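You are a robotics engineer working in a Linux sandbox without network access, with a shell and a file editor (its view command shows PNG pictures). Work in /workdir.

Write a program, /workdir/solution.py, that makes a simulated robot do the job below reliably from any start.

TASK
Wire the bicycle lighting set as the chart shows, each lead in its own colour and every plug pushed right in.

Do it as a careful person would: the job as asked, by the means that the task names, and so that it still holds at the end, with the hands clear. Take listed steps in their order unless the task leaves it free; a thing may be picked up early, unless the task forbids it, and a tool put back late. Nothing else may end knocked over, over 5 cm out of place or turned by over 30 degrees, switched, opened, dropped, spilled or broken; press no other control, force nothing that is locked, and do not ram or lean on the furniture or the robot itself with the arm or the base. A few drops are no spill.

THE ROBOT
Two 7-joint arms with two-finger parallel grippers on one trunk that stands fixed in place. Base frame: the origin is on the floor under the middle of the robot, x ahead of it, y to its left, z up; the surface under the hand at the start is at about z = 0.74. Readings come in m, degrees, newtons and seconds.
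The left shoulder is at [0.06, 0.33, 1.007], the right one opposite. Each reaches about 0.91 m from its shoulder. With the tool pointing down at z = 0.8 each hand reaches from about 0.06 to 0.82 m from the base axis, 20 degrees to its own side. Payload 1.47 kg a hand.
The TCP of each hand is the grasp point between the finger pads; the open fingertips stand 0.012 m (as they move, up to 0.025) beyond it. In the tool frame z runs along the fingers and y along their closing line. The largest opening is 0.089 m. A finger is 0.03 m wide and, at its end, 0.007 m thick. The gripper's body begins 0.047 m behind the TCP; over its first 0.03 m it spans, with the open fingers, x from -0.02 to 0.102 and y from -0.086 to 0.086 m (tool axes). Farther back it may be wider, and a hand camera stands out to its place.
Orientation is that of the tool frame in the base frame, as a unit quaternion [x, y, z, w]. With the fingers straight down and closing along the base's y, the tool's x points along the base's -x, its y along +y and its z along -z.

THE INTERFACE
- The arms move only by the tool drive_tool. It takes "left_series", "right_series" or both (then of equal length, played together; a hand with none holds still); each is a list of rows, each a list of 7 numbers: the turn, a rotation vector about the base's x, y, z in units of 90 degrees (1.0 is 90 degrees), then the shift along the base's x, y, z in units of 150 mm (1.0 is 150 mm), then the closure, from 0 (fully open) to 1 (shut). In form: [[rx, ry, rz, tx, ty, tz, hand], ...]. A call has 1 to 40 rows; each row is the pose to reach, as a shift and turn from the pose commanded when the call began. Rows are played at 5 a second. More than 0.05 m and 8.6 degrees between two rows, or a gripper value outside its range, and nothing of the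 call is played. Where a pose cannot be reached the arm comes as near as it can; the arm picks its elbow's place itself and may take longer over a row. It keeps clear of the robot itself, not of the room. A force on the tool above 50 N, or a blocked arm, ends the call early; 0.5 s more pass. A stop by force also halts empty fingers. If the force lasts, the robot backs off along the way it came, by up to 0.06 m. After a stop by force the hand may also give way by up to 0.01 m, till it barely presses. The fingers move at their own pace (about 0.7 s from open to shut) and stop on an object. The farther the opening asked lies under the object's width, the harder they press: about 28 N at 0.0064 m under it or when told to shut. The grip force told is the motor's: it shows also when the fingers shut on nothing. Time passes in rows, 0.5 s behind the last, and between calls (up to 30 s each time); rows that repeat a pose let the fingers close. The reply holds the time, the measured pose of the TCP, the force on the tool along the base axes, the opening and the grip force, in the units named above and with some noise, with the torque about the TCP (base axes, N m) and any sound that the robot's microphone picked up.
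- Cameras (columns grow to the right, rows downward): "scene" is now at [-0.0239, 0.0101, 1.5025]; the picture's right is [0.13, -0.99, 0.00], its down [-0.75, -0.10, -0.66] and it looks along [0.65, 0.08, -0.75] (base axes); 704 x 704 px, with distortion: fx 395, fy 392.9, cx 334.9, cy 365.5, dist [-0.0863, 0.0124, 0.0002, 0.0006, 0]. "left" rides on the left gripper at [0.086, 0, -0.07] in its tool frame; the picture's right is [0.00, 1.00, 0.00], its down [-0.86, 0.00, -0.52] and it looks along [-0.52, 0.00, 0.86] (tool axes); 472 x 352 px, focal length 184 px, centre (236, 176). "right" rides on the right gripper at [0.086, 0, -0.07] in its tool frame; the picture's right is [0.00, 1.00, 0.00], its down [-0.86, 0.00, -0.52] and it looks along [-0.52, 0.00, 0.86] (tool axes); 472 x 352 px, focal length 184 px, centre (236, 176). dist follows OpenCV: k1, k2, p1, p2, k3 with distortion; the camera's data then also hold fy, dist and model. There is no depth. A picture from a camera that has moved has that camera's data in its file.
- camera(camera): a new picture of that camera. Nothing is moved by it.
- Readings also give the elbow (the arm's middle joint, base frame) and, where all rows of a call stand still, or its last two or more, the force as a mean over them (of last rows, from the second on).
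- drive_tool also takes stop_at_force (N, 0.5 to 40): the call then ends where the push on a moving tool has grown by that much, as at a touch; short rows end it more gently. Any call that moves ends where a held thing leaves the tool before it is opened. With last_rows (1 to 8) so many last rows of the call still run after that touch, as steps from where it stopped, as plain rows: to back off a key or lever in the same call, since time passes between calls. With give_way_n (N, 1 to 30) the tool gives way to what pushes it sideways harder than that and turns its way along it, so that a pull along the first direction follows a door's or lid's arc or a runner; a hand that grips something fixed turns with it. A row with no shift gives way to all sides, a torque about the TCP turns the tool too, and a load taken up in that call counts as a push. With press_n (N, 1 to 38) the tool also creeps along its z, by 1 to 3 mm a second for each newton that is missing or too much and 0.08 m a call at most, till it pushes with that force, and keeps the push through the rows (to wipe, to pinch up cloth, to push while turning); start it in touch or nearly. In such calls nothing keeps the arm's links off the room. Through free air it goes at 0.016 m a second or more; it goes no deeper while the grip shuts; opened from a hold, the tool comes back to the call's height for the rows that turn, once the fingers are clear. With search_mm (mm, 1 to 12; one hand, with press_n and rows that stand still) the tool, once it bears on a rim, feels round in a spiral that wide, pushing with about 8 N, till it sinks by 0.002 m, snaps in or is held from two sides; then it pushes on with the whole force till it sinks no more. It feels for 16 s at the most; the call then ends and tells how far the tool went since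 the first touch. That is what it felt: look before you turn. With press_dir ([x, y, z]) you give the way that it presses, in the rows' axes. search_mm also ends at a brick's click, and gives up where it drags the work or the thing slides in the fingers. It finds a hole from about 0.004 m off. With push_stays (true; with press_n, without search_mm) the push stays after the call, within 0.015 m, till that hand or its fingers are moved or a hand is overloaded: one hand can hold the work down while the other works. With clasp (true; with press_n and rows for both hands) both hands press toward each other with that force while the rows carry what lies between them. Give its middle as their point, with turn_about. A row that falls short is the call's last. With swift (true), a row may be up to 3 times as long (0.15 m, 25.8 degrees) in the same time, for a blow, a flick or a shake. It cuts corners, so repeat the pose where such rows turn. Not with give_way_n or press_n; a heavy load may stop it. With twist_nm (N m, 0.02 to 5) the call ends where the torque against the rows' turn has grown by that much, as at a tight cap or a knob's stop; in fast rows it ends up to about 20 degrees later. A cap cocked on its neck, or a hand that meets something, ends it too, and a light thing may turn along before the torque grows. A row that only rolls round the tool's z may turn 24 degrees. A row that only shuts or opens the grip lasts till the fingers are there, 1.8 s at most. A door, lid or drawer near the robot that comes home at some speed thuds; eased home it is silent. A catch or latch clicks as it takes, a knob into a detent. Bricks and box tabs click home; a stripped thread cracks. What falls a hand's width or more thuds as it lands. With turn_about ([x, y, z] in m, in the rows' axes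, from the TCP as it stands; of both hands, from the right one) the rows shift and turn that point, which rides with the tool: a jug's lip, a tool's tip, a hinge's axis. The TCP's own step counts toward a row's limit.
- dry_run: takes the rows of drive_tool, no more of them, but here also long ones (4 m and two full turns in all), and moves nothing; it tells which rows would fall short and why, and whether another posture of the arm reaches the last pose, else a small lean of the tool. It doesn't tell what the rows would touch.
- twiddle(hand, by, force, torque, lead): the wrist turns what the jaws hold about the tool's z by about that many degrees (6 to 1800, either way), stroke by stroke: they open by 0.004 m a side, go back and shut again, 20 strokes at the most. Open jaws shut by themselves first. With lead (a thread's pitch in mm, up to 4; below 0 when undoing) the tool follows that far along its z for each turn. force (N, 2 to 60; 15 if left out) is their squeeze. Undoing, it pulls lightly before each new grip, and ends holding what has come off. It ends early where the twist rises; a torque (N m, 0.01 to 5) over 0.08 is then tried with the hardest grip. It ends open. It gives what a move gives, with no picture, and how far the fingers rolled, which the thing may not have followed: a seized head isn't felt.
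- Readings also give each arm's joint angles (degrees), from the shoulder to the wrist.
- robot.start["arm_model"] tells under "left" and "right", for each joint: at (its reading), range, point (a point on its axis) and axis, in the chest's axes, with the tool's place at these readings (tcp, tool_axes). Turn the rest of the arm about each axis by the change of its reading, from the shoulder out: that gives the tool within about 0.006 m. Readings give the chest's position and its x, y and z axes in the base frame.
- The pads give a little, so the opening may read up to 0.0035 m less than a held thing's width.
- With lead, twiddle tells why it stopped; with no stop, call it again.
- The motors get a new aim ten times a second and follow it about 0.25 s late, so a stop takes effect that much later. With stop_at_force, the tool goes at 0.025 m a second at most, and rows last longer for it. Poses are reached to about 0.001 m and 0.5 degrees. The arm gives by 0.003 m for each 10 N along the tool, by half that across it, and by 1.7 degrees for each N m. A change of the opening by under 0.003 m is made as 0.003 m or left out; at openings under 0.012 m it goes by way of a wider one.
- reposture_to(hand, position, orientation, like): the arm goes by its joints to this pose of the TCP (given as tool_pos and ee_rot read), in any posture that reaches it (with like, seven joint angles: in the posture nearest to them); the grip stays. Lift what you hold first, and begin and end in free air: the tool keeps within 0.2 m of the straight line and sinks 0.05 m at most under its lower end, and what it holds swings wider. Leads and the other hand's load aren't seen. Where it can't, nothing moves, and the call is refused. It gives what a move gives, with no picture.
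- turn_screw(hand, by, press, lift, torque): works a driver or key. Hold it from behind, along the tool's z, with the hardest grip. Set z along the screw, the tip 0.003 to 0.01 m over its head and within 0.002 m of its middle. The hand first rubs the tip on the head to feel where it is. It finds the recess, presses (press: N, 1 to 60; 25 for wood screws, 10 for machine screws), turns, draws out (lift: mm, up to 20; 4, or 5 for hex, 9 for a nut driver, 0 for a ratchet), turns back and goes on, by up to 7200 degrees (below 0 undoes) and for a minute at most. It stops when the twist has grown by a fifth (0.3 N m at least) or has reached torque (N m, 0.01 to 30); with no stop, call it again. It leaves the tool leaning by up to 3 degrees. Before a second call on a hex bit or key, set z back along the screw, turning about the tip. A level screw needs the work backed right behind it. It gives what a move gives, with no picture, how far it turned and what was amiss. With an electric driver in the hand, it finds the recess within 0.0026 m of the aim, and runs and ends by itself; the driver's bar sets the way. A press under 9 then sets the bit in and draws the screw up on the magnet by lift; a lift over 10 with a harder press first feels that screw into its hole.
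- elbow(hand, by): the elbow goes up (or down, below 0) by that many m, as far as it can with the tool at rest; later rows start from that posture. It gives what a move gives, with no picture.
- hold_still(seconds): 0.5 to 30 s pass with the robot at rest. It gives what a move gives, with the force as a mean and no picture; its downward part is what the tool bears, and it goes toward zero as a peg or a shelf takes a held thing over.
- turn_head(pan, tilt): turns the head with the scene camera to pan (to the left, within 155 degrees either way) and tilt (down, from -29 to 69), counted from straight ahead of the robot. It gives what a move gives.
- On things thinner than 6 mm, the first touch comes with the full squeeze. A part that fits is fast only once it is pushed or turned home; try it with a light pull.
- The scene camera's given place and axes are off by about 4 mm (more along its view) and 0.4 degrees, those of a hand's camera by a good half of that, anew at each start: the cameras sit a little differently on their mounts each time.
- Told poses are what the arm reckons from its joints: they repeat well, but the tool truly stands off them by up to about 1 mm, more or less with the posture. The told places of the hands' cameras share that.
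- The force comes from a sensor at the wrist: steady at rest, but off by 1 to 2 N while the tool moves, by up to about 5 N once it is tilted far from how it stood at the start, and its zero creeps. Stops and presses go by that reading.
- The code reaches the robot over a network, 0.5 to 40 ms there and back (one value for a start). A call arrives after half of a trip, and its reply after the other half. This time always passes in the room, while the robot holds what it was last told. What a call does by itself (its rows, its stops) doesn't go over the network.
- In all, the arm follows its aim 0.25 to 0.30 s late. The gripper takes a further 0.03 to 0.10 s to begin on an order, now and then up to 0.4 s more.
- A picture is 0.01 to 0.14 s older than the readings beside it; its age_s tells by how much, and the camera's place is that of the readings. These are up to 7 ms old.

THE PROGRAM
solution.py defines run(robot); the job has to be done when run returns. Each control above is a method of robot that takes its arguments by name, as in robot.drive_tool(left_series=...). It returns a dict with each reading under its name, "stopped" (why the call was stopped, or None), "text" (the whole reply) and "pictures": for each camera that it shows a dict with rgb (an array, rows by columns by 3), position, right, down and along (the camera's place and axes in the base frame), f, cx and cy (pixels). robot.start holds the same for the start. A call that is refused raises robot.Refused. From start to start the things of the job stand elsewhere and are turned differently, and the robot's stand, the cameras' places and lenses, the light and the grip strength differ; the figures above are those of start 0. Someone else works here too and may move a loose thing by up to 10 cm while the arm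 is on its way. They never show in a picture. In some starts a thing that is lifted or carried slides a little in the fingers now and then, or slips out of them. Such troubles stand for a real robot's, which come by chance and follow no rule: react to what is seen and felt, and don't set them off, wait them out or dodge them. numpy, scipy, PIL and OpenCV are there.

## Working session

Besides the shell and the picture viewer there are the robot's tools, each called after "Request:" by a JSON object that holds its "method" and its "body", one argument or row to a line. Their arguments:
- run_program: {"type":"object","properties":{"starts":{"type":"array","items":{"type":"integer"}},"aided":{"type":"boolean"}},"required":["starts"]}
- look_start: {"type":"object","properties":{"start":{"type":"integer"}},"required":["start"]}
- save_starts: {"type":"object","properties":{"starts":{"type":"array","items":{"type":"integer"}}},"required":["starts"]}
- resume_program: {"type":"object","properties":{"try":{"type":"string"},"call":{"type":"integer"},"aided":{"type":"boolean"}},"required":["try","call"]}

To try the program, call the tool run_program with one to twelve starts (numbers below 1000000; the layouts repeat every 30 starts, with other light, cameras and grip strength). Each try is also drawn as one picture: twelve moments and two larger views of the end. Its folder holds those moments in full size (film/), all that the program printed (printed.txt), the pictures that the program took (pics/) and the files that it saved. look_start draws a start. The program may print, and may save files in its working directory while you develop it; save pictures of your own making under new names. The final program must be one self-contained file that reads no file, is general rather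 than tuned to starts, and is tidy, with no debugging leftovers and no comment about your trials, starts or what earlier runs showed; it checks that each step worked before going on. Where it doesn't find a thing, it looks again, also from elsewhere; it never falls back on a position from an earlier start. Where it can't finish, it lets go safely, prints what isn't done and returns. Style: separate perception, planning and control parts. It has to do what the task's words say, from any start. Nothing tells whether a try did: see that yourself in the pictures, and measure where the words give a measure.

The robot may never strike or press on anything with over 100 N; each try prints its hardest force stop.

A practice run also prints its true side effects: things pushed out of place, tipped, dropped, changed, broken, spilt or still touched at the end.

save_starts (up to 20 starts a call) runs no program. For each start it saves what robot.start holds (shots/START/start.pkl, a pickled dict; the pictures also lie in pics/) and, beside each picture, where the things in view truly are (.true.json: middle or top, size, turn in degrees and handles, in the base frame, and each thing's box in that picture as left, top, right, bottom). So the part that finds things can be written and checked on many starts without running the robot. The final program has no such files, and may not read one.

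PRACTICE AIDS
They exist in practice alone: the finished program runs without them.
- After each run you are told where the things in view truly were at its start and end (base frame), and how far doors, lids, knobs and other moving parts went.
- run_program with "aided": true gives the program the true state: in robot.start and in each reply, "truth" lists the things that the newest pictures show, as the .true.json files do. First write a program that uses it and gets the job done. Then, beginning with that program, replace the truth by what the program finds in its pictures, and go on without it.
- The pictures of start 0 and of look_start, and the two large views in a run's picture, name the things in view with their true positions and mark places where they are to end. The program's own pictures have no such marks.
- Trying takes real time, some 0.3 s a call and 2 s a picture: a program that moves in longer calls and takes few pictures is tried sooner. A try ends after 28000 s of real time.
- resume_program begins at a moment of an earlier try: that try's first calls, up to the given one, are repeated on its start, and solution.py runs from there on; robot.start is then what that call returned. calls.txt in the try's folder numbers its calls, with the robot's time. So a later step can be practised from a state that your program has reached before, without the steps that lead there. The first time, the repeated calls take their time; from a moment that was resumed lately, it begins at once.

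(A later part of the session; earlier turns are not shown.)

```bash
cd /workdir && cat src/b_perc.py
```

```text
# ============================================================================
# Perception
# ============================================================================

class View:
    """A picture with its camera's geometry, corrected by a shift and a turn of the mount."""

    def __init__(self, picture, correction=(0, 0, 0, 0, 0, 0)):
        self.rgb = np.asarray(picture["rgb"])
        axes = np.array([picture["right"], picture["down"], picture["along"]], float)
        self.position = np.array(picture["position"], float) + np.array(correction[:3]) @ axes
        self.axes = Rotation.from_rotvec(correction[3:]).as_matrix() @ axes
        self.focal = np.array([picture["f"], picture.get("fy", picture["f"])])
        self.centre = np.array([picture["cx"], picture["cy"]]) - 0.5
        self.distortion = picture.get("dist")
        self._masks = {}

    def project(self, points):
        local = (points - self.position) @ self.axes.T
        flat = local[..., :2] / np.maximum(local[..., 2:], 1e-3)
        if self.distortion is not None:
            k1, k2, p1, p2, k3 = self.distortion
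            x, y = flat[..., 0], flat[..., 1]
            r = np.minimum(x * x + y * y, 3)
            gain = 1 + r * (k1 + r * (k2 + r * k3))
            flat = np.stack([x * gain + 2 * p1 * x * y + p2 * (r + 2 * x * x),
                             y * gain + p1 * (r + 2 * y * y) + 2 * p2 * x * y], -1)
        return flat * self.focal + self.centre

    def sample(self, image, points, outside=0):
        """The image's values where these points of the room appear."""
        pixels = np.clip(self.project(points), -9, 9999).astype("f4").reshape(-1, 2)
        padded = np.resize(pixels, (len(pixels) // 1024 + 1, 1024, 2))
        values = cv2.remap(image, padded, None, cv2.INTER_LINEAR, borderValue=outside)
        values = values.reshape(-1, *image.shape[2:])[:len(pixels)]
        return values.reshape(points.shape[:-1] + image.shape[2:])

    def pixel_size(self, point):
        return float((point - self.position) @ self.axes[2]) / self.focal[0]

    @cached_property
    def log_grey(self):
        return np.log(self.rgb.mean(2).astype("f4") + 15)


class TableView(View):
    """A view of the table before the board; the table's grey is its colour reference."""

    def __init__(self, picture, board, correction=(0, 0, 0, 0, 0, 0)):
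        super().__init__(picture, correction)
        spots = grid(np.arange(-TABLE_FRONT + 0.02, -0.02, 0.006), np.arange(-0.55, 0.55, 0.006))
        seen = self.sample(self.rgb, board.point(*spots.T, 0))
        seen = seen[seen.min(1) > 0]
        if len(seen) < 50:
            seen = self.rgb.reshape(-1, 3)
        seen = seen[seen.sum(1) >= 0.6 * np.percentile(seen.sum(1), 75)]
        self.table_colour = np.maximum(np.median(seen, 0), 1).astype("f4")

    @cached_property
    def balanced(self):
        return self.rgb.astype("f4") / self.table_colour

    @cached_property
    def tint(self):
        return hue_and_chroma(self.balanced)

    @cached_property
    def light(self):
        """How brightly the table round each pixel is lit; 1 where nothing shades it."""
        grey = np.uint8(np.clip(self.balanced.mean(2) * 100, 0, 255))
        small = cv2.medianBlur(cv2.resize(grey, None, fx=0.25, fy=0.25), 15)
        return np.maximum(cv2.resize(small, grey.shape[::-1]) / np.float32(100), 0.6)

    def mask(self, colour):
        """About 1 where the picture shows a lead of this colour, 0 on the bare table."""
        if colour not in self._masks:
            hue, chroma = self.tint
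            if colour == "white":
                mask = (self.balanced.min(2) / self.light - 1) / 1.1 * np.clip(2 - chroma / 0.25, 0, 1)
            else:
                own, strength = TINTS[colour]
                likeness = np.clip(2.5 - 2 * abs(wrap(hue - own)) / (13 if own < 90 else 30), 0, 1)
                mask = likeness * chroma / strength / np.minimum(self.light, 1)
            self._masks[colour] = np.clip(mask, 0, 1.1).astype("f4")
        return self._masks[colour]

    def others(self, colour):
        """The same for the leads of all other colours."""
        return np.max([self.mask(other) for other in COLOURS if other != colour], 0)

    def on_level(self, points, z):
        """The points at height z that appear in the same places as these."""
        sight = points - self.position
        return self.position + sight * (z - self.position[2]) / sight[..., 2:]


def hue_and_chroma(rgb):
    a = rgb[..., 0] - (rgb[..., 1] + rgb[..., 2]) / 2
    b = (rgb[..., 1] - rgb[..., 2]) * 0.866
    return np.degrees(np.arctan2(b, a)), np.hypot(a, b)


def blur(image, sigma):
    return cv2.GaussianBlur(image, (0, 0), sigma)


# ---- the board and its sockets ---------------------------------------------

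def board_pattern():
    """Points on the board (depth, along, height), each with how light it looks."""
    points = []
    for socket, a in enumerate(SOCKET_ALONG):
        if socket in DEVICE_SOCKETS:
            for side in (-0.022, 0, 0.022):
                points += [(0, a + side, 0.034, -1), (0, a + side, 0.05, -1),
                           (-0.025, a + side, 0, 0.6)]
            points += [(0, a + side, 0.021, 0.2) for side in (-0.012, 0, 0.012)]
            points += [(-0.004, a + side, 0.012, 0.3) for side in (-0.046, 0.046)]
        else:
            points += [(0, a, 0.058, 1), (0, a + 0.017, 0.058, -0.3), (0, a - 0.017, 0.058, -0.3),
                       (0, a, 0.03, -0.3), (-0.025, a, 0, 0.6), (0.012, a, 0.071, 1)]
    return np.array(points)


def find_board(view):
    """The board to about a centimetre, from the head's view; None if it isn't seen."""
    pattern = board_pattern()
    lightness = unit(pattern[:, 3] - pattern[:, 3].mean())

    def match(places, image):
        scores = []
        for part in np.array_split(places, len(places) // 8000 + 1):
            points = pattern[:, :3] @ heading_axes(part[:, 2], 0)
            points += np.c_[part[:, :2], np.full(len(part), TABLE_Z)][:, None]
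            seen = view.sample(image, points)
            seen -= seen.mean(1, keepdims=True)
            scores.append(seen @ lightness / (np.linalg.norm(seen, axis=1) + 0.5))
        return np.concatenate(scores)

    places = grid(np.arange(0.45, 0.9, 0.008), np.arange(-0.3, 0.3, 0.012), np.arange(-24, 25, 2))
    best = places[np.argsort(-match(places, blur(view.log_grey, 1.5)))[:12]]
    steps = grid(*[np.arange(-4, 5)] * 3) * (0.002, 0.002, 0.3)
    places = (best[:, None] + steps).reshape(-1, 3)
    scores = match(places, blur(view.log_grey, 0.6))
    return Board(*places[scores.argmax()]) if scores.max() > 0.55 else None


def find_rings(view, board, reach):
    """The pixels of the socket mouths that lie within `reach` of where they are expected."""
    step, rim = 0.0005, 11
    steps = int(reach / step)
    radius = np.hypot(*np.meshgrid(*[np.arange(-rim, rim + 1) * step] * 2))
    across, up = np.meshgrid(*[np.arange(-steps - rim, steps + rim + 1) * step] * 2)
    matches = {}
    for socket, along in enumerate(SOCKET_ALONG):
        mouth = board.point(0, along, SOCKET_HEIGHT)
        column, row = view.project(mouth)
        sight = board.local(mouth) - board.local(view.position)
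        in_view = 10 < column < view.rgb.shape[1] - 10 and 10 < row < 0.85 * view.rgb.shape[0]
        if in_view and np.linalg.norm(sight) < min(0.32, 2 * sight[0]):
            shine = 1.0 if socket in DEVICE_SOCKETS else 0.25
            ring = np.select([radius < 0.0023, radius < 0.0034], [shine / 2 - 1, shine], 0)
            patch = view.sample(view.log_grey, board.point(0, along + across, SOCKET_HEIGHT + up))
            matches[socket] = cv2.matchTemplate(patch, blur(ring.astype("f4"), 1.2),
                                                cv2.TM_CCOEFF_NORMED)
    if not matches:
        return {}
    votes = sum(cv2.dilate(np.maximum(m, 0) ** 2, np.ones((5, 5))) for m in matches.values())
    rows, columns = np.indices(votes.shape)
    near = np.hypot(rows - rows.flat[votes.argmax()], columns - columns.flat[votes.argmax()]) <= 7
    rings = {}
    for socket, match in matches.items():
        i, j = np.unravel_index(np.where(near, match, -1).argmax(), match.shape)
        around = match[max(i - 1, 0):i + 2, max(j - 1, 0):j + 2]
        if around.shape == (3, 3) and match[i, j] >= max(0.55, around.max()):
            offset = (np.array([j + peak(*around[1]), i + peak(*around[:, 1])]) - steps) * step
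            rings[socket] = view.project(
                board.point(0, SOCKET_ALONG[socket] + offset[0], SOCKET_HEIGHT + offset[1]))
    return rings


def peak(before, top, after):
    """The summit of the parabola through three values, counted from the middle one."""
    return 0.5 * (before - after) / min(before - 2 * top + after, -1e-9)


def calibrate(pictures, board):
    """Fit the board's place and a hand camera's mounting to the socket mouths in its pictures.

    Returns both, or None if too few mouths agree.
    """
    def errors(values, sightings):
        fitted, correction = Board(*values[:3]), values[3:]
        parts = [correction * 90]
        for picture, rings in zip(pictures, sightings):
            view = View(picture, correction)
            parts += [view.project(fitted.point(0, SOCKET_ALONG[socket], SOCKET_HEIGHT)) - pixel
                      for socket, pixel in rings.items()]
        return np.concatenate(parts)

    values = np.r_[board.x, board.y, board.yaw, np.zeros(6)]
    for reach, used in ((0.028, pictures[:1]), (0.009, pictures), (0.004, pictures)):
        sightings = [find_rings(View(p, values[3:]), Board(*values[:3]), reach) for p in used]
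        fit = least_squares(errors, values, args=(sightings,), loss="soft_l1", f_scale=0.7,
                            x_scale=np.r_[0.003, 0.003, 0.2, [0.003] * 6])
        values = fit.x
    agreeing = np.sum(np.linalg.norm(fit.fun[6:].reshape(-1, 2), axis=1) < 1)
    if agreeing < 10 or sum(len(rings) >= 2 for rings in sightings) < 3:
        return None
    return Board(*values[:3]), values[3:]


# ---- the chart and the labels ----------------------------------------------

def word_shape(ink):
    """A line of writing cut to its ink and brought to a standard size."""
    ink = np.clip(ink - np.percentile(ink, 30), 0, None).astype("f4")
    profile = ink.sum(1)
    rows = np.nonzero(profile >= 0.35 * profile.max())[0]
    ink = ink[rows[0]:rows[-1] + 1]
    profile = ink.max(0)
    columns = np.nonzero(profile >= 0.45 * profile.max())[0]
    shape = cv2.resize(ink[:, columns[0]:columns[-1] + 1], (96, 16), interpolation=cv2.INTER_AREA)
    shape = blur(shape, 1.2) - blur(shape, 5)
    return unit((shape - shape.mean()).ravel())


def lettering(word):
    sheet = Image.new("L", (520, 80))
    ImageDraw.Draw(sheet).text((10, 10), word, 255, ImageFont.load_default(48), stroke_width=1)
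    return word_shape(np.asarray(sheet, "f4"))


def assign(scores, margin):
    """The best one-to-one choice of a column for each row; None if a swap is nearly as good."""
    rows, columns = linear_sum_assignment(-scores)
    chosen = scores[:, columns]
    loss = np.diag(chosen)[:, None] + np.diag(chosen) - chosen - chosen.T
    return list(columns) if loss[np.triu_indices(len(rows), 1)].min() >= margin else None


def read_words(inks, words):
    """Which of the words each of the patches shows, or None."""
    scores = np.array([word_shape(ink) for ink in inks]) @ np.array([lettering(w) for w in words]).T
    order = assign(scores, 0.15)
    return order and [words[i] for i in order]


def chart_picture(view, board):
    """The card behind the board, seen square on, 480 by 360."""
    def wall(column, row):
        return view.sample(view.rgb, board.point(0.09, 0.36 - 0.002 * column, 0.46 - 0.002 * row))

    grey = wall(*np.meshgrid(np.arange(360), np.arange(195))).min(2)
    _, light = cv2.threshold(blur(grey, 1), 0, 1, cv2.THRESH_OTSU)
    paper = np.uint8(grey > 0.72 * np.percentile(grey[light > 0], 70))
    outlines, _ = cv2.findContours(paper, cv2.RETR_EXTERNAL, cv2.CHAIN_APPROX_NONE)
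    card = cv2.drawContours(0 * paper, [max(outlines, key=cv2.contourArea)], -1, 1, -1)
    card = cv2.morphologyEx(card, cv2.MORPH_CLOSE, np.ones((3, 3)))
    rows, columns = np.nonzero(cv2.morphologyEx(card, cv2.MORPH_OPEN, np.ones((15, 15))))
    if len(rows) < 5000:
        return None
    ends = [np.argmax(a * columns + b * rows) for a, b in ((-1, -1), (1, -1), (1, 1), (-1, 1))]
    warp = cv2.getPerspectiveTransform(np.float32([(0, 0), (480, 0), (480, 360), (0, 360)]),
                                       np.float32(np.c_[columns[ends], rows[ends]]))
    pixels = np.stack(np.meshgrid(np.arange(480), np.arange(360)), -1).astype("f4")
    return wall(*np.moveaxis(cv2.perspectiveTransform(pixels, warp), -1, 0))


def read_chart(view, board):
    """(colour, device) for each numbered socket of the switch box, or None."""
    card = chart_picture(view, board)
    if card is None:
        return None
    card = card / np.maximum(np.percentile(card.reshape(-1, 3), 75, axis=0), 1).astype("f4")
    ink = 1 - card.mean(2)
    likeness, names = [], []
    for middle in 72 + 50 * np.arange(len(SWITCH_SOCKETS)):
        drawn = card[middle + 1:middle + 18, 75:270].reshape(-1, 3)
        strongest = drawn[np.argsort(hue_and_chroma(drawn)[1])[-300:]].mean(0)
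        hue, chroma = hue_and_chroma(strongest)
        coloured = min(chroma / 0.25, 1)
        likeness.append([coloured / (1 + (wrap(hue - own) / 15) ** 2) for own, _ in TINTS.values()]
                        + [1 - coloured])
        names.append(boxed_word(ink[middle - 26:middle + 27, 272:472]))
    colours, devices = assign(np.array(likeness), 0.3), read_words(names, list(DEVICES))
    if not colours or not devices:
        return None
    return [(COLOURS[colour], device) for colour, device in zip(colours, devices)]


def boxed_word(ink):
    """What lies inside the frame that is drawn round a word."""
    rows = np.percentile(ink, 20, axis=1)
    top, bottom = rows[:16].argmax() + 5, len(rows) - 16 + rows[-16:].argmax() - 4
    columns = ink[top:bottom].min(0)
    left, right = columns[:11].argmax() + 4, len(columns) - 22 + columns[-22:].argmax() - 3
    return ink[top:bottom, left:right]


def label_ink(view, board, socket):
    across, up = np.meshgrid(np.arange(0.031, -0.031, -0.00025), np.arange(0.033, 0.0125, -0.00025))
    return view.sample(view.rgb, board.point(0, SOCKET_ALONG[socket] + across, up)).min(2)


# ---- plugs and cords -------------------------------------------------------

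def outline(poses, eye):
    """Points on the outlines of plugs as seen from `eye`, their outward normals and weights."""
    centres, axes = poses[:, :3], heading_axes(poses[:, 3], poses[:, 4])
    sight = unit(np.einsum("nij,nj->ni", axes, centres - eye))
    core = PLUG_HALF - PLUG_ROUNDING
    points, normals, weights = [], [], []
    for axis, count in enumerate((7, 4, 3)):
        edge = np.eye(3)[axis]
< truncated lines 316-332 >
...views:
        points, normals, weights = outline(poses, view.position)
        step = normals * max(band, 1.2 * view.pixel_size(poses[0, :3]))
        mask = view.mask(colour)
        contrast = view.sample(mask, points - step) - view.sample(mask, points + step)
        total = total + (contrast * weights).sum(1)
    return total / len(views)


def fit_plug(views, colour, plug, steps):
    """Climb from `plug` to the pose that fits best; `steps` are the first strides for its five numbers."""
    strides = grid(*[(0, -step, step) if step else (0,) for step in steps])
    numbers = plug.numbers
    for scale, band in ((1, 0.002), (0.5, 0), (0.25, 0), (0.1, 0)):
        for _ in range(4):
            trials = numbers + scale * strides
            best = plug_contrast(views, colour, trials, band).argmax()
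            numbers = trials[best]
            if best == 0:
                break
    return Pose(*numbers[:3], wrap(numbers[3]), numbers[4])


def plug_score(view, colour, plug):
    """How well the colour fills this plug's body and no more: near 1 for a plug, 0.3 for a cord."""
    forward = plug.axes[0]
    across = unit(np.cross(forward, plug.position - view.position))
    spots = grid(np.linspace(-0.012, 0.012, 7), (-0.0045, 0, 0.0045))
    body = view.sample(view.mask(colour), plug.position + spots @ np.array([forward, across]))
    points, normals, weights = outline(plug.numbers[None], view.position)
    around = view.sample(view.mask(colour), points + 0.004 * normals)
    return float(body.mean() - (around * weights).sum())


def cord_behind(view, colour, plug):
    """How plainly a cord of its colour runs on from this plug's tail (0 to 1)."""
    back, bend = np.meshgrid(np.arange(0.002, 0.03, 0.002), np.linspace(-14, 14, 15))
    spots = np.stack([-PLUG_TIP - back, bend * back ** 2, -0.1 * back], -1)
    return float(view.sample(view.mask(colour), plug.position + spots @ plug.axes).mean(1).max())


def find_plugs(view, board, colour):
    """The plugs of this colour that seem to lie on the table, each with a score, best first."""
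    depth, along = np.meshgrid(np.arange(-TABLE_FRONT - 0.02, -0.018, 0.002),
                               np.arange(-TABLE_HALF_WIDTH, TABLE_HALF_WIDTH, 0.002))
    points = board.point(depth, along, PLUG_HALF[2])
    bulk = blur(view.sample(view.mask(colour), points), 2.2)
    tops = (bulk == cv2.dilate(bulk, np.ones((7, 7)))) & (bulk > 0.25)
    tops &= cv2.erode(bulk, np.ones((17, 17))) < 0.4 * bulk
    shifts = np.arange(-3, 4) * 0.003
    found = []
    for spot in points[tops][np.argsort(-bulk[tops])[:8]]:
        trials = grid(shifts, shifts, [0], np.arange(-180, 180, 12), [0]) + np.r_[spot, 0, 0]
        contrast = plug_contrast([view], colour, trials, 0.003)
        rough = Pose(*trials[contrast.argmax()])
        opposite = np.where(abs(wrap(trials[:, 3] - rough.yaw)) > 120, contrast, -1)
        ways = [fit_plug([view], colour, guess, (0.002, 0.002, 0, 5, 0))
                for guess in (rough, Pose(*trials[opposite.argmax()]))]
        plug = max(ways, key=lambda way: plug_contrast([view], colour, way.numbers[None], 0.002)[0]
                   + 0.3 * cord_behind(view, colour, way))
        found.append((plug_score(view, colour, plug), plug))
    plugs = []
    for score, plug in sorted(found, key=lambda pair: -pair[0]):
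        if board.local(plug.position)[0] < -0.012 and all(plug.distance(p) > 0.013 for _, p in plugs):
            plugs.append((score, plug))
    return plugs


def measure_plug(views, colour, rough):
    """A plug's pose from several views; level on the table unless it plainly lies on something."""
    level = fit_plug(views, colour, rough, (0.002, 0.002, 0, 4, 0))
    free = fit_plug(views, colour, level, (0.001, 0.001, 0.0015, 2, 4))
    raised = free.z - PLUG_REST_Z + PLUG_HALF[0] * abs(np.sin(np.radians(free.pitch))) > 0.0025
    return free if raised and free.z > PLUG_REST_Z else level


def slide_plug(views, colour, plug, direction, shifts):
    """Of these shifts along a direction, the one at which the plug fits best."""
    trials = plug.numbers + shifts[:, None] * np.r_[direction, 0, 0]
    return float(shifts[plug_contrast(views, colour, trials, 0).argmax()])


def seating_gap(view, colour, seat):
    """How far the plug in a socket stands out from its seat; None if no such plug is there."""
    gap = slide_plug([view], colour, seat, -seat.axes[0], np.arange(-0.004, 0.013, 0.00025))
    return gap if plug_score(view, colour, seat.shifted(ahead=-gap)) > 0.4 else None


def trace_cord(view, colour, plug, length):
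    """Points along a plug's cord, CORD_STEP apart, as far as it can be followed."""
    width = 2 * int(0.012 / view.pixel_size(plug.position)) + 1
    own, other = (np.clip(2 * cv2.morphologyEx(mask, cv2.MORPH_TOPHAT, np.ones((width, width))), 0, 1)
                  for mask in (view.mask(colour), view.others(colour)))
    turns = np.arange(-24, 25, 4)
    spread = np.outer(np.arange(-2, 3) * 0.001, plug.axes[1])
    paths = (plug.position - PLUG_TIP * plug.axes[0] + spread)[:, None]
    headings, bends, scores = np.full(5, plug.yaw + 180.0), np.zeros(5), np.zeros(5)
    seen, tail_height = np.zeros((5, 1)), paths[0, 0, 2] - CORD_Z
    for step in range(1, int(length / CORD_STEP) + 1):
        heading = headings[:, None] + turns
        points = paths[:, -1:] + CORD_STEP * heading_axes(heading, 0)[..., 0, :]
        points[..., 2] = CORD_Z + tail_height * np.cos(min(step * CORD_STEP / 0.12, 1) * np.pi / 2) ** 2
        gaps = np.linalg.norm(points[:, :, None, :2] - paths[:, None, :-6, :2], axis=3)
        evidence = view.sample(own, points) * (gaps.min(2, initial=1) > 0.005)
        score = (scores[:, None] + np.maximum(evidence, 0.4 * view.sample(other, points))
                 - ((turns - 0.6 * bends[:, None]) / 22) ** 2)
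        ranking = np.argsort(-score.ravel())
        cells = np.round(np.dstack([points[..., :2] / 0.002, heading / 10])).astype(int) @ (1, 1 << 12, 1 << 24)
        firsts = np.sort(np.unique(cells.ravel()[ranking], return_index=True)[1])
        kept = np.unravel_index(ranking[firsts[:120]], score.shape)
        paths = np.concatenate([paths[kept[0]], points[kept][:, None]], 1)
        seen = np.c_[seen[kept[0]], evidence[kept]]
        headings, bends, scores = heading[kept], turns[kept[1]], score[kept]
    return paths[0][:max(np.cumsum(seen[0] - 0.25).argmax(), 3) + 1]


def plug_ahead(cord):
    """The plug that the last points of a traced lead would be."""
    way = unit(cord[-1] - cord[-4])
    return Pose(*(cord[-1] - 0.012 * way)[:2], PLUG_REST_Z, bearing(way))


def facing(view, colour, plug):
    """A plug, turned round if its cord leaves at the other end."""
    ways = [plug, fit_plug([view], colour, turned_round(plug), (0.002, 0.002, 0, 5, 0))]
    cords = [trace_cord(view, colour, way, 0.1) for way in ways]
    ahead, behind = (view.sample(view.mask(colour), cord[2:]).sum() for cord in cords[::-1])
    return ways[int(ahead > 2 * behind)]


@dataclass
class Lead:
    """A lead as it lies: its cord runs from the first end to the second."""
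    colour: str
    ends: list                      # the poses of its two plugs
    sockets: list                   # for each end, the socket that it is in, or None
    hidden: list                    # for each end, whether it is only inferred from the cord
    cord: np.ndarray

    @property
    def loose(self):
        return [end for end in (0, 1) if self.sockets[end] is None]

    @cached_property
    def points(self):
        """Along the whole lead, from pin to pin."""
        first, second = (end.position + np.outer(np.arange(0.024, -0.02, -CORD_STEP), end.axes[0])
                         for end in self.ends)
        return np.vstack([first, self.cord, second[::-1]])

    @property
    def turning(self):
        """1 if it bends to the left on its way from the first end, else -1."""
        points = self.points - self.points[0]
        return 1 if cross(points[:-1], points[1:]).sum() > 0 else -1


def bare_end(view, board, colour):
    """Where a cord of this colour ends, when none of its plugs shows; None if no cord does."""
    tries = grid(np.arange(-TABLE_FRONT, -0.03, 0.004), np.arange(-0.58, 0.58, 0.004), [0.002])
    points = board.point(*tries.T)
    points = points[np.argsort(-view.sample(view.mask(colour), points))[:3000:10]]
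    axes = heading_axes(np.arange(0, 180, 10), 0)
    lines = points[:, None, None] + np.linspace(-0.015, 0.015, 7)[:, None] * axes[:, None, 0]
    left, middle, right = (view.sample(view.mask(colour), lines + aside * axes[:, None, 1]).mean(2)
                           for aside in (0.008, 0, -0.008))
    ridge = middle - np.maximum(left, right)
    best, turn = np.unravel_index(ridge.argmax(), ridge.shape)
    if ridge.max() < 0.25:
        return None
    start = Pose(*points[best], 10 * turn).shifted(ahead=PLUG_TIP)
    return plug_ahead(trace_cord(view, colour, start, CORD_LENGTH))


def find_lead(view, board, colour, seated):
    """The lead of this colour, which is plugged into the sockets `seated`; None if it isn't seen."""
    ends = [board.seat(socket) for socket in seated]
    if len(ends) < 2:
        plugs = [plug for score, plug in find_plugs(view, board, colour) if score > 0.38]
        ends += [facing(view, colour, plug) for plug in plugs[:2 - len(ends)]]
    sockets, hidden = (list(seated) + [None, None])[:2], [len(ends) < 1, len(ends) < 2]
    ends = ends or [bare_end(view, board, colour)]
    if ends[0] is None:
        return None
    if len(ends) == 1:
        cord = trace_cord(view, colour, ends[0], CORD_LENGTH + 0.06)
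        return Lead(colour, [ends[0], plug_ahead(cord)], sockets, hidden, cord[:max(len(cord) - 6, 2)])
    first, second = (trace_cord(view, colour, end, 0.65 * CORD_LENGTH) for end in ends)
    lengths = (np.arange(len(first))[:, None] + np.arange(len(second))) * CORD_STEP
    gaps = np.linalg.norm(first[:, None] - second, axis=2)
    i, j = np.unravel_index((gaps + 0.2 * abs(lengths + gaps - CORD_LENGTH)).argmin(), gaps.shape)
    bridge = np.linspace(first[i], second[j], int(gaps[i, j] / CORD_STEP) + 2)[:-1]
    return Lead(colour, ends, sockets, hidden, np.vstack([first[:i], bridge, second[j::-1]]))


def crossings(view, lead, other):
    """For each place where two leads cross: how surely `other` is the upper one (-1 to 1)."""
    mine, theirs = (view.on_level(each.points, CORD_Z) for each in (lead, other))
    a, b = np.diff(mine[:, :2], axis=0)[:, None], np.diff(theirs[:, :2], axis=0)
    between = theirs[:-1, :2] - mine[:-1, None, :2]
    area = cross(a, b) + 1e-15
    s, t = cross(between, b) / area, cross(between, a) / area
    looks = np.array([np.median(view.sample(view.balanced, each.cord), 0) - 1 for each in (lead, other)])

    def showing(which, place, way):
        """The least share of a lead's colour along its way through a place."""
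        spots = grid(np.arange(-0.006, 0.0061, 0.001), np.arange(-0.002, 0.0021, 0.001))
        colours = view.sample(view.balanced, place + spots @ np.array([(*way, 0), (-way[1], way[0], 0)]))
        return ((colours - 1) @ np.linalg.pinv(looks))[:, which].reshape(13, 5).max(1).min()

    found = []
    for i, j in zip(*np.nonzero((s >= 0) & (s < 1) & (t >= 0) & (t < 1))):
        place = mine[i] + s[i, j] * (mine[i + 1] - mine[i])
        upper = showing(1, place, unit(b[j])) - showing(0, place, unit(a[i, 0]))
        found.append(float(np.clip(3 * upper, -1, 1)))
    return found


class Layout:
    """The leads as they lie at one moment, and the free room between them."""

    CELL = 0.003

    def __init__(self, scene, board, leads):
        self.scene, self.board, self.leads = scene, board, leads
        self._room = {}

    def room(self, colour, points):
        """How far these points are from the nearest lead of another colour."""
        corner = np.array([-TABLE_FRONT - 0.12, -TABLE_HALF_WIDTH])
        if colour not in self._room:
            depth, along = np.meshgrid(np.arange(corner[0], -0.02, self.CELL),
                                       np.arange(corner[1], TABLE_HALF_WIDTH, self.CELL), indexing="ij")
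            seen = self.scene.sample(self.scene.others(colour), self.board.point(depth, along, 0.002))
            free = np.uint8((seen < 0.33) | (depth < 0.01 - TABLE_FRONT))
            for lead in self.leads.values():
                if lead.colour != colour:
                    cells = (self.board.local(lead.points)[:, :2] - corner) / self.CELL
                    cv2.polylines(free, [np.int32(np.round(cells[:, ::-1]))], False, 0)
            self._room[colour] = cv2.distanceTransform(free, cv2.DIST_L2, 5) * self.CELL
        cells = np.round((self.board.local(points)[..., :2] - corner) / self.CELL).astype(int)
        cells = np.clip(cells, 0, np.array(self._room[colour].shape) - 1)
        return self._room[colour][cells[..., 0], cells[..., 1]]

    def lies_over(self, upper, lower):
        """How surely one lead lies over another somewhere (-1 to 1)."""
        return max(crossings(self.scene, self.leads[lower], self.leads[upper]), default=-1)


def measure_cord(views, colour, rough):
    """The pose of the piece of cord near `rough`, from several views; None if there is none."""
    tries = grid(np.arange(-0.018, 0.0181, 0.001), np.arange(-0.03, 0.04, 0.001), np.arange(-30, 31, 6))
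    middles = rough.position + tries[:, :1] * rough.axes[1]
    middles[:, 2] = CORD_Z + tries[:, 1]
    axes = heading_axes(rough.yaw + tries[:, 2], 0)
    points = middles[:, None] + np.linspace(-0.01, 0.01, 7)[:, None] * axes[:, None, 0]
    ridges = []
    for view in views:
        left, middle, right = (view.sample(blur(view.mask(colour), 1), points + aside * axes[:, None, 1]).mean(1)
                               for aside in (0.004, 0, -0.004))
        ridges.append(middle - (left + right) / 2)
    scores = (np.min(ridges, 0) + np.mean(ridges, 0)) / 2
    best = (scores - 3 * abs(tries[:, 1])).argmax()
    return Pose(*middles[best], rough.yaw + tries[best, 2]) if np.min(ridges, 0)[best] > 0.15 else None


def highest_beside(views, colour, pose, inner):
    """The top of whatever lies where the fingers are to go; -inf if nothing does.

    Nearer than `inner` to the middle line, only other colours count.
    """
    heights = np.arange(CORD_Z, TABLE_Z + 0.05, 0.002)
    spots = grid(np.arange(-0.018, 0.0181, 0.001), np.arange(-0.018, 0.0181, 0.001), heights)
    points = spots @ heading_axes(pose.yaw, 0) + (pose.x, pose.y, 0)
    foreign = np.array([view.sample(view.others(colour), points) for view in views]) > 0.4
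    own = np.array([view.sample(view.mask(colour), points) for view in views]) > 0.4
    filled = (foreign | own).all(0) & ((foreign.sum(0) >= 2) | (abs(spots[:, 1]) > inner) & own.all(0))
    filled = filled.reshape(-1, len(heights))
    middles = np.sort((filled * heights).sum(1) / np.maximum(filled.sum(1), 1))
    return float(middles[-10]) + 0.002 if middles[-10] > 0 else -np.inf
```

```bash
cd /workdir && sed -n 310,336p src/b_perc.py; cat src/c_plan.py
```

```text
    centres, axes = poses[:, :3], heading_axes(poses[:, 3], poses[:, 4])
    sight = unit(np.einsum("nij,nj->ni", axes, centres - eye))
    core = PLUG_HALF - PLUG_ROUNDING
    points, normals, weights = [], [], []
    for axis, count in enumerate((7, 4, 3)):
        edge = np.eye(3)[axis]
        across = np.cross(edge, sight)
        for normal in (unit(across), -unit(across)):
            corner = np.sign(normal) * core + PLUG_ROUNDING * normal
            places = [corner + t * core * edge for t in np.linspace(-0.9, 0.9, count)]
            if axis == 0:
                places += [t * edge + radius * normal for t, radius in PLUG_TAIL]
            points += places
            normals += [normal] * len(places)
            weights += [np.linalg.norm(across, axis=1) * core[axis] / count] * len(places)
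    points, normals, weights = (np.stack(part, 1) for part in (points, normals, weights))
    return centres[:, None] + points @ axes, normals @ axes, weights / weights.sum(1, keepdims=True)


def plug_contrast(views, colour, poses, band):
    """How much more of the colour lies just inside these plugs' outlines than just outside."""
    total = 0
    for view in views:
        points, normals, weights = outline(poses, view.position)
        step = normals * max(band, 1.2 * view.pixel_size(poses[0, :3]))
        mask = view.mask(colour)
        contrast = view.sample(mask, points - step) - view.sample(mask, points + step)
# ============================================================================
# Planning
# ============================================================================

SIDES = {"left": 1, "right": -1}
HAND_PITCH = 6                      # the hand leans back by this much on a level plug
GRIP_BACK = 0.0035                  # so that the fingers end short of the socket's face
FINGER_LENGTH = 0.025               # beyond the TCP, with the fingers nearly shut
FINGER_HALF_WIDTH = 0.015
TOUCH_Z = TABLE_Z + FINGER_LENGTH   # the TCP's height when the fingertips are on the table
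CARRY_HEIGHT = 0.07
TRAVEL_Z = 0.93

# Corners of the hand (ahead, left, up from the TCP) that must stay off the board.
HAND_CORNERS = np.vstack([grid((-0.024, 0.024), (-0.03, 0.03), [-FINGER_LENGTH]),
                          grid((-0.025, 0.025), (-0.066, 0.066), [0.06]),
                          grid([-0.106], (-0.022, 0.022), [0.06])])


# ---- the hand and what it holds --------------------------------------------

def tool_rotation(numbers):
    """The tool frame, as a matrix, of hands with these poses."""
    return np.swapaxes(heading_axes(numbers[..., 3], numbers[..., 4]), -1, -2) * (-1, 1, -1)


def many_poses(points, z, yaw, pitch=0):
    """The numbers of poses above these points, one to a row."""
    return np.stack(np.broadcast_arrays(points[..., 0], points[..., 1], z, yaw, pitch), -1)


@dataclass(frozen=True)
class Grip:
    """Where a held plug is in the hand: its offset in the hand's axes, its tilt against them."""
    ahead: float
    up: float
    pitch: float

    @classmethod
    def between(cls, hand, plug):
        ahead, _, up = hand.axes @ (plug.position - hand.position)
        return cls(ahead, up, plug.pitch - hand.pitch)

    def hand(self, plug):
        hand = replace(plug, pitch=plug.pitch - self.pitch)
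        return Pose(*(plug.position - (self.ahead, 0, self.up) @ hand.axes), hand.yaw, hand.pitch)


def grasp_pose(plug, floor=TABLE_Z):
    """The hand's pose for taking a plug, with the fingertips just above `floor`."""
    pitch = HAND_PITCH + float(np.clip(plug.pitch, -15, 12))
    tips = plug.position - GRIP_BACK * plug.axes[0]
    lowest = FINGER_HALF_WIDTH * abs(np.sin(np.radians(pitch)))
    tips[2] = max(tips[2] - 0.0037, TABLE_Z + 0.0012 + lowest, floor + 0.0003 + lowest)
    return Pose(*(tips + FINGER_LENGTH * heading_axes(plug.yaw, pitch)[2]), plug.yaw, pitch)


def overreach(board, hand):
    """How far a hand in this pose would stand into the board; below 0 when it is clear."""
    return float(board.local(hand.position + HAND_CORNERS @ hand.axes)[:, 0].max())


def backed_off(board, hand, margin=0.012):
    """The same pose, moved away from the board as far as is needed."""
    back = max(overreach(board, hand) + margin, 0)
    return Pose(*(hand.position - back * heading_axes(board.yaw, 0)[0]), hand.yaw, hand.pitch)


def lookouts(board, hand):
    """Hand poses that show a thing from above and from both sides before it is gripped."""
    level = replace(hand, z=max(hand.z, TOUCH_Z), pitch=HAND_PITCH)
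    return [backed_off(board, pose) for pose in (
        replace(level, pitch=0).shifted(ahead=0.055, up=0.085),
        level.shifted(ahead=0.015, left=0.045, up=0.06),
        level.shifted(ahead=0.015, left=-0.045, up=0.06))]


def carry_path(board, start, end):
    """Hand poses from one place to another, above the leads and away from the board."""
    (depth0, along0, _), (depth1, along1, _) = board.local(start.position), board.local(end.position)
    lane = -min(0.04 + 0.35 * abs(along1 - along0), 0.2)
    path = []
    for part in (0, 0.25, 0.8, 1):
        depth = depth0 + part * (depth1 - depth0)
        place = board.point(min(depth, lane) if 0 < part < 1 else depth,
                            along0 + part * (along1 - along0), CARRY_HEIGHT + FINGER_LENGTH)
        pose = Pose(*place, *(start.numbers[3:] + part * (end.numbers[3:] - start.numbers[3:])))
        path.append(backed_off(board, pose) if 0 < part < 1 else pose)
    return path + [end]


# ---- the arms' reach --------------------------------------------------------

SWIVELS = (-40, -20, 0, 20, 40, 58, 72)


@dataclass(frozen=True)
class Posture:
    """An arm, the range that its wrist works in, and the angle of its third joint.

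    The wrist rolls a little less than a full turn, and its gap lies near the heading of
    the sockets.  So there are two ranges of headings, one on each side of the gap, and a
    thing has to be taken and put in the same range.
    """
    side: str
    wrist: int
    swivel: int


POSTURES = [Posture(side, wrist, swivel) for side in SIDES for wrist in (0, 1) for swivel in SWIVELS]


def limit_strain(room):
    """0 for a joint that is well inside its range, 1 near its end, inf beyond."""
    return np.where(room > 4, np.clip(1 - room / 20, 0, 1), np.inf)


class Kinematics:
    """An arm's joint angles for a hand that points down, tabled by distance and height."""

    RADII = np.arange(0.1, 0.95, 0.01)
    HEIGHTS = np.arange(0.72, 1.2, 0.05)
    ELBOW_RANGE = (42, 175)         # a straighter or more folded arm is too weak or too cramped
    WRIST_LENGTH = 0.27

    def __init__(self, start, side):
        model, chest = start["arm_model"][side], np.array(start["chest axes"])
        self.sign, self.readings = SIDES[side], np.array(model["at"])
        self.points = np.array(model["point"]) @ chest + start["chest position"]
        self.joint_axes = unit(np.array(model["axis"]) @ chest)
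        self.tcp = np.array(model["tcp"]) @ chest + start["chest position"]
        self.tool = (np.array(model["tool_axes"]) @ chest).T
        limits = np.array(model["range"])
        limits[3], self.roll_limit = self.ELBOW_RANGE, limits[6, 1]

        radius, z, swivel = grid(self.RADII, self.HEIGHTS, SWIVELS).T
        joints, reached = self.inverse(np.c_[self.points[0, :2] + np.outer(radius, (1, 0)), z], swivel)
        room = np.minimum(joints - limits[:, 0], limits[:, 1] - joints)[:, 1:6].min(1)
        strain = np.where(reached, limit_strain(room) + abs(swivel - 15) / 150, np.inf)
        self.strain = strain.reshape(len(self.RADII), len(self.HEIGHTS), -1)
        self.table = joints.reshape(*self.strain.shape, 7)

    def forward(self, joints):
        turn, shift = np.tile(np.eye(3), (len(joints), 1, 1)), np.zeros((len(joints), 3))
        points, axes = [], []
        for point, axis, angle in zip(self.points, self.joint_axes, (joints - self.readings).T):
            points.append(turn @ point + shift)
            axes.append(turn @ axis)
            turn = turn @ Rotation.from_rotvec(angle[:, None] * axis, degrees=True).as_matrix()
            shift = points[-1] - turn @ point
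        return turn @ self.tcp + shift, turn @ self.tool, np.stack(points, 1), np.stack(axes, 1)

    def inverse(self, places, swivel):
        """Joint angles, with the third one given, for a hand heading straight ahead."""
        joints = np.array([0, 25, 0, 110, 0, 55, -180]) + np.outer(swivel, (-0.8, 0, 1, 0, -0.4, 0, 0.4))
        wanted = tool_rotation(np.zeros(5))
        for _ in range(20):
            tcp, tool, points, axes = self.forward(joints)
            twist = Rotation.from_matrix(wanted @ np.swapaxes(tool, 1, 2)).as_rotvec()
            error = np.c_[places - tcp, 0.3 * twist]
            rates = np.concatenate([np.cross(axes, tcp[:, None] - points), 0.3 * axes], 2)
            rates[:, 2] = 0
            normal = np.swapaxes(rates, 1, 2) @ rates + 1e-4 * np.eye(6)
            step = (rates @ np.linalg.solve(normal, error[..., None]))[..., 0]
            joints += np.degrees(step) * 0.3 / np.maximum(abs(step).max(1, keepdims=True), 0.3)
        return joints, abs(error).max(1) < 5e-4

    def look_up(self, numbers):
        """The table's cells for these poses, and their bearings from the shoulder."""
        lean = heading_axes(numbers[..., 3], numbers[..., 4])[..., 2, :] - (0, 0, 1)
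        place = numbers[..., :3] + self.WRIST_LENGTH * lean
        reach = place[..., :2] - self.points[0, :2]
        cells = tuple(np.searchsorted((axis[1:] + axis[:-1]) / 2, value) for axis, value in
                      ((self.RADII, np.linalg.norm(reach, axis=-1)), (self.HEIGHTS, place[..., 2])))
        return cells, bearing(reach)

    def strains(self, numbers):
        """The strain of each of this arm's POSTURES in these poses; inf where it can't be taken."""
        cells, direction = self.look_up(numbers)
        roll = self.table[..., 6][cells] + self.sign * (numbers[..., 3] - direction)[..., None]
        return np.concatenate([self.strain[cells] + limit_strain(self.roll_limit - abs(roll + turn))
                               for turn in (0, 360)], -1)

    def joints(self, pose, posture):
        cells, direction = self.look_up(pose.numbers)
        turns = np.array([-self.sign * direction, 0, 0, 0, 0, 0,
                          self.sign * (pose.yaw - direction) + 360 * posture.wrist])
        return self.table[cells][SWIVELS.index(posture.swivel)] + turns


# ---- the next move -----------------------------------------------------------

@dataclass(frozen=True)
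class Wiring:
    """Take the plug at `place` to its socket."""
    colour: str
    posture: Posture
    place: Pose
    socket: int


@dataclass(frozen=True)
class Shift:
    """Take a lead by the piece of cord at `place`, lift it out and lay it down along `path`."""
    colour: str
    posture: Posture
    place: Pose
    path: list


def resting_lead(step, turning):
    """A lead at rest as its cord's point `step` sees it: points from one plug's middle to the other's."""
    corners = np.vstack([HALF_LEAD, HALF_LEAD[::-1] * (1, -1)]) * (1, turning)
    run = np.r_[0, np.cumsum(np.linalg.norm(np.diff(corners, axis=0), axis=1))]
    stations = np.r_[0, PLUG_TIP + np.arange(0, CORD_LENGTH, CORD_STEP), run[-1]]
    points = np.stack([np.interp(stations, run, part) for part in (*corners.T, 0 * run)], -1)
    return (points - points[step + 1]) @ heading_axes(bearing(points[step + 3] - points[step - 1]), 0).T


def loop_cover(board, sockets, plug):
    """Whether a lead that hangs between these sockets will lie over or round this plug."""
    depth, along, _ = board.local(plug.position)
    ends = SOCKET_ALONG[list(sockets)]
    slack = np.sqrt(CORD_LENGTH ** 2 - np.ptp(ends) ** 2) / 2
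    return ends.min() - 0.03 < along < ends.max() + 0.03 and depth > -0.05 - 0.85 * slack


class Planner:
    """Chooses the next move.

    A plug is wired only when its lead lies on top of the others, within a short way of its
    sockets, and one posture serves both to take it and to push it in.  Otherwise the lead is
    first lifted by its cord and laid down where all this holds.
    """

    LONGEST_DRAG = 0.45             # from a socket to the plug that is left on the table
    MOST_STRAIN = 2.4

    def __init__(self, kinematics, board, chart):
        self.kinematics, self.board, self.chart = kinematics, board, chart
        self.seats = np.array([board.seat(socket).position for socket in range(len(SOCKET_ALONG))])
        self.pushing = np.max([self.strains(many_poses(self.seats, z, board.yaw, HAND_PITCH))
                               for z in (0.8, 0.87)], 0)
        self.failures = []          # since anything last moved: place, and penalty by posture
        self.uppermost = None       # the colour of the lead that was last moved

    def strains(self, numbers):
        return np.concatenate([arm.strains(numbers) for arm in self.kinematics.values()], -1)

    def taking(self, points, yaw):
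        """The strain of each posture in looking at and gripping things that lie like this."""
        lookout = points + 0.045 * heading_axes(yaw, 0)[..., 0, :]
        return np.maximum(self.strains(many_poses(points, TOUCH_Z, yaw, HAND_PITCH)),
                          self.strains(many_poses(lookout, TOUCH_Z + 0.085, yaw)))

    def note_success(self, move):
        self.failures, self.uppermost = [], move.colour

    def note_failure(self, move, blocked):
        alike = [(other.side, other.wrist) == (move.posture.side, move.posture.wrist) for other in POSTURES]
        self.failures.append((move.place.position, 0.6 + 0.7 * np.array(alike) + 3 * blocked))

    def penalty(self, point):
        return sum(cost for place, cost in self.failures if np.linalg.norm(place - point) < 0.025)

    def targets(self, lead):
        """The socket for each end, such that the cord doesn't cross itself."""
        sockets = sorted(self.chart[lead.colour])
        reverse = lead.turning < 0 if lead.sockets[0] is None else lead.sockets[0] != sockets[0]
        return sockets[::-1] if reverse else sockets

    def order(self, layout):
        """The unfinished leads in the order in which the fewest are buried or dragged about."""
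        def harm(first, later):
            lead, other = layout.leads[first], layout.leads[later]
            swept = [*self.board.local(lead.points)[:, 1], *SOCKET_ALONG[list(self.chart[first])]]
            total = (layout.lies_over(later, first) > -0.3) + 3 * (len(other.loose) < len(lead.loose))
            for plug in (other.ends[end] for end in other.loose):
                total += 0.5 * loop_cover(self.board, self.chart[first], plug)
                total += 0.1 * (min(swept) < self.board.local(plug.position)[1] < max(swept))
            return total + 5 * (first != self.uppermost and later == self.uppermost)

        colours = [colour for colour, lead in layout.leads.items() if lead.loose]
        harms = {pair: harm(*pair) for pair in itertools.permutations(colours, 2)}
        return min(itertools.permutations(colours),
                   key=lambda order: sum(harms[pair] for pair in itertools.combinations(order, 2)))

    def moves(self, layout, colour):
        """A move for this lead, or None."""
        lead = layout.leads[colour]
        return self.wiring(layout, lead) or self.shift(layout, lead) or self.wiring(layout, lead, True)

    def wiring(self, layout, lead, anyhow=False):
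        """The best way to wire one of a lead's plugs as it lies, or None."""
        doubt = 0.7 if lead.colour == self.uppermost else -0.3
        if not anyhow and (any(lead.hidden) or any(
                layout.lies_over(other, lead.colour) > doubt for other in layout.leads if other != lead.colour)):
            return None
        sockets = self.targets(lead)
        drags = [np.linalg.norm(self.seats[sockets[end]] - lead.ends[1 - end].position) for end in (0, 1)]
        for end in sorted(lead.loose, key=lambda end: -drags[end]):
            plug = lead.ends[end]
            costs = np.maximum(self.taking(plug.position, plug.yaw), self.pushing[sockets[end]])
            costs += self.penalty(plug.position)
            far = len(lead.loose) == 2 and drags[end] > self.LONGEST_DRAG and lead.colour != self.uppermost
            clear = not lead.hidden[end] and overreach(self.board, grasp_pose(plug)) < 0
            if clear and costs.min() < self.MOST_STRAIN and (anyhow or not far):
                return Wiring(lead.colour, POSTURES[costs.argmin()], plug, sockets[end])
            if not anyhow and drags[end] > drags[1 - end] + 0.05:
                break
        return None

    def plug_costs(self, layout, colour, points, yaw, socket):
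        """How badly plugs in these places would lie for being wired."""
        line = points[:, None] + np.linspace(-0.03, 0.03, 5)[:, None] * heading_axes(yaw, 0)[:, None, 0]
        costs = 8 * np.clip(1 - layout.room(colour, line).min(1) / 0.04, 0, 1) ** 2
        costs += np.minimum(np.maximum(self.taking(points, wrap(yaw)), self.pushing[socket]).min(1), 4)
        costs += 4 * np.linalg.norm(points - self.seats[socket], axis=1) + abs(wrap(yaw - self.board.yaw)) / 200
        depth, along, _ = self.board.local(points).T
        nearest = -0.065 - 0.04 * abs(np.sin(np.radians(yaw - self.board.yaw)))
        inside = (depth > 0.035 - TABLE_FRONT) & (depth < nearest) & (abs(along) < TABLE_HALF_WIDTH - 0.06)
        return np.where(inside, costs, np.inf)

    def resting_place(self, layout, move):
        """Where to put down a plug that didn't go in."""
        depth, along, turn = grid(np.arange(-0.28, -0.07, 0.015), np.arange(-0.5, 0.5, 0.015), (-30, 0, 30)).T
        points, yaw = self.board.point(depth, along, PLUG_HALF[2]), self.board.yaw + turn
        costs = self.plug_costs(layout, move.colour, points, yaw, move.socket)
        costs += self.taking(points, yaw)[:, POSTURES.index(move.posture)]
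        other = self.seats[sum(self.chart[move.colour]) - move.socket]
        costs += 50 * np.maximum(np.linalg.norm(points - other, axis=1) - 0.75 * CORD_LENGTH, 0)
        return Pose(*points[costs.argmin()], yaw[costs.argmin()])

    def shift(self, layout, lead):
        """The best way to lift a lead out and lay it down, or None."""
        options = [self.laying(layout, lead, *hold) for hold in self.holds(layout, lead)]
        cost, move = min(options, key=lambda option: option[0], default=(np.inf, None))
        return move if np.isfinite(cost) else None

    def holds(self, layout, lead):
        """A few places to take a lead by: the cord's step, its pose there, and a cost."""
        cord, full = lead.cord, int(CORD_LENGTH / CORD_STEP)
        ideal = full / 2 if len(lead.loose) == 2 else full - 15
        holds = []
        for step in range(5, min(len(cord) - 2, full - 5)):
            place = Pose(*cord[step], bearing(cord[step + 2] - cord[step - 2]))
            rest = np.vstack([lead.points[:step + 1], lead.points[step + 16:]])
            room = min(layout.room(lead.colour, cord[step - 2:step + 3]).min(),
                       np.linalg.norm(rest[:, :2] - cord[step, :2], axis=1).min())
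            cost = 8 * max(1 - room / 0.03, 0) ** 2 + abs(step - ideal) * 0.04 * len(lead.loose) ** 2
            cost += 30 * (place.z - CORD_Z) + np.min(self.penalty(place.position))
            reach = self.taking(place.position, np.array([place.yaw, wrap(place.yaw + 180)]))
            holds.append((cost + reach.min(), step, place, cost))
        chosen = []
        for total, step, place, cost in sorted(holds, key=lambda hold: hold[0]):
            if np.isfinite(total) and all(abs(step - other) >= 6 for other, _, _ in chosen):
                chosen.append((step, place, cost))
        return chosen[:6]

    def headroom(self, lead, step, points):
        """How high a cord can be lifted above these points; below 0 where its socket holds it back."""
        if lead.sockets[0] is None:
            return np.full(points.shape[:-1], np.inf)
        span = np.linalg.norm((points - lead.cord[0])[..., :2], axis=-1)
        spare = max(step * CORD_STEP - 0.055, 0) ** 2 - span ** 2
        return np.where(spare > 0, SOCKET_HEIGHT + np.sqrt(abs(spare)), -1)

    def laying(self, layout, lead, step, place, cost):
        """The best Shift with this hold, and its cost."""
        shape = resting_lead(step, lead.turning)
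        strands = [shape[step + 1::-1], shape[step + 1:]]
        plugs = np.array([strands[end][-1] for end in lead.loose])
        middle, length = plugs.mean(0), np.linalg.norm(plugs, axis=1).max() + PLUG_TIP

        depth, along, turn = grid(np.arange(-0.3, -0.07, 0.015), np.arange(-0.52, 0.53, 0.015),
                                  np.arange(-100, 101, 10)).T
        yaw = self.board.yaw + turn - bearing(middle)
        frames = heading_axes(yaw, 0)
        hands = self.board.point(depth, along, 0) - middle @ frames
        touches = hands + (length + 0.01) * unit(middle) @ frames

        costs = cost + abs(wrap(yaw - place.yaw)) / 400
        for end, plug in zip(lead.loose, plugs):
            points = hands + plug @ frames
            heading = yaw + bearing(plug - strands[end][-3])
            costs += self.plug_costs(layout, lead.colour, points, heading, self.targets(lead)[end])
            cord = hands[:, None] + strands[end][::4] @ frames
            costs += 2 * np.mean(layout.room(lead.colour, cord) < 0.01, 1)
            costs += 60 * np.maximum(-TABLE_FRONT - self.board.local(cord)[..., 0], 0).mean(1)
            if lead.sockets[0] is not None:
                tether = np.linspace(hands, np.broadcast_to(lead.cord[0], hands.shape), 12, axis=1)
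                costs += 5 * (np.linalg.norm((tether - points[:, None])[..., :2], axis=2).min(1) < 0.04)
        costs += 25 * np.maximum(length - self.headroom(lead, step, touches), 0)
        costs[(self.headroom(lead, step, hands) < 0) | (self.board.local(hands)[:, 0] > -0.1)] = np.inf

        best = np.argsort(costs)[:6000]
        options = []
        for start in (place, turned_round(place)):
            final = start.yaw + wrap(yaw[best] - place.yaw)
            strains = np.maximum(self.strains(many_poses(hands[best], TOUCH_Z, final)),
                                 self.strains(many_poses(touches[best], TOUCH_Z + length, final)))
            strains = np.maximum(strains, self.taking(start.position, start.yaw))
            totals = costs[best, None] + strains + self.penalty(place.position)
            totals += np.inf if overreach(self.board, start) > -0.005 else 0
            row, posture = np.unravel_index(totals.argmin(), totals.shape)
            end = Pose(*hands[best[row], :2], TOUCH_Z, final[row])
            path = self.lay_path(lead, step, start, end, touches[best[row]], length)
            options.append((totals.min(), Shift(lead.colour, POSTURES[posture], start, path)))
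        return min(options, key=lambda option: option[0])

    def lay_path(self, lead, step, start, end, touch, length):
        """Up until the plugs hang free, over to where they are to touch, and down in an arc."""
        inward = max(0.06 - TABLE_FRONT - self.board.local(start.position)[0], 0)
        top = start.position + inward * heading_axes(self.board.yaw, 0)[0]
        stations = [(start.position, 0.03, start.yaw)]
        stations += [(top + part * (touch - top), length + 0.03, start.yaw + part * (end.yaw - start.yaw))
                     for part in (0, 0.25, 0.5, 0.75, 1)]
        stations += [(touch + np.sin(angle) * (end.position - touch), max(length * np.cos(angle), 0.008), end.yaw)
                     for angle in np.linspace(0, np.pi / 2, 7)]
        path = [Pose(*point[:2], TOUCH_Z + min(height, max(self.headroom(lead, step, point), 0.03)), yaw)
                for point, height, yaw in stations]
        return [backed_off(self.board, pose, margin=0.005) for pose in path]
```

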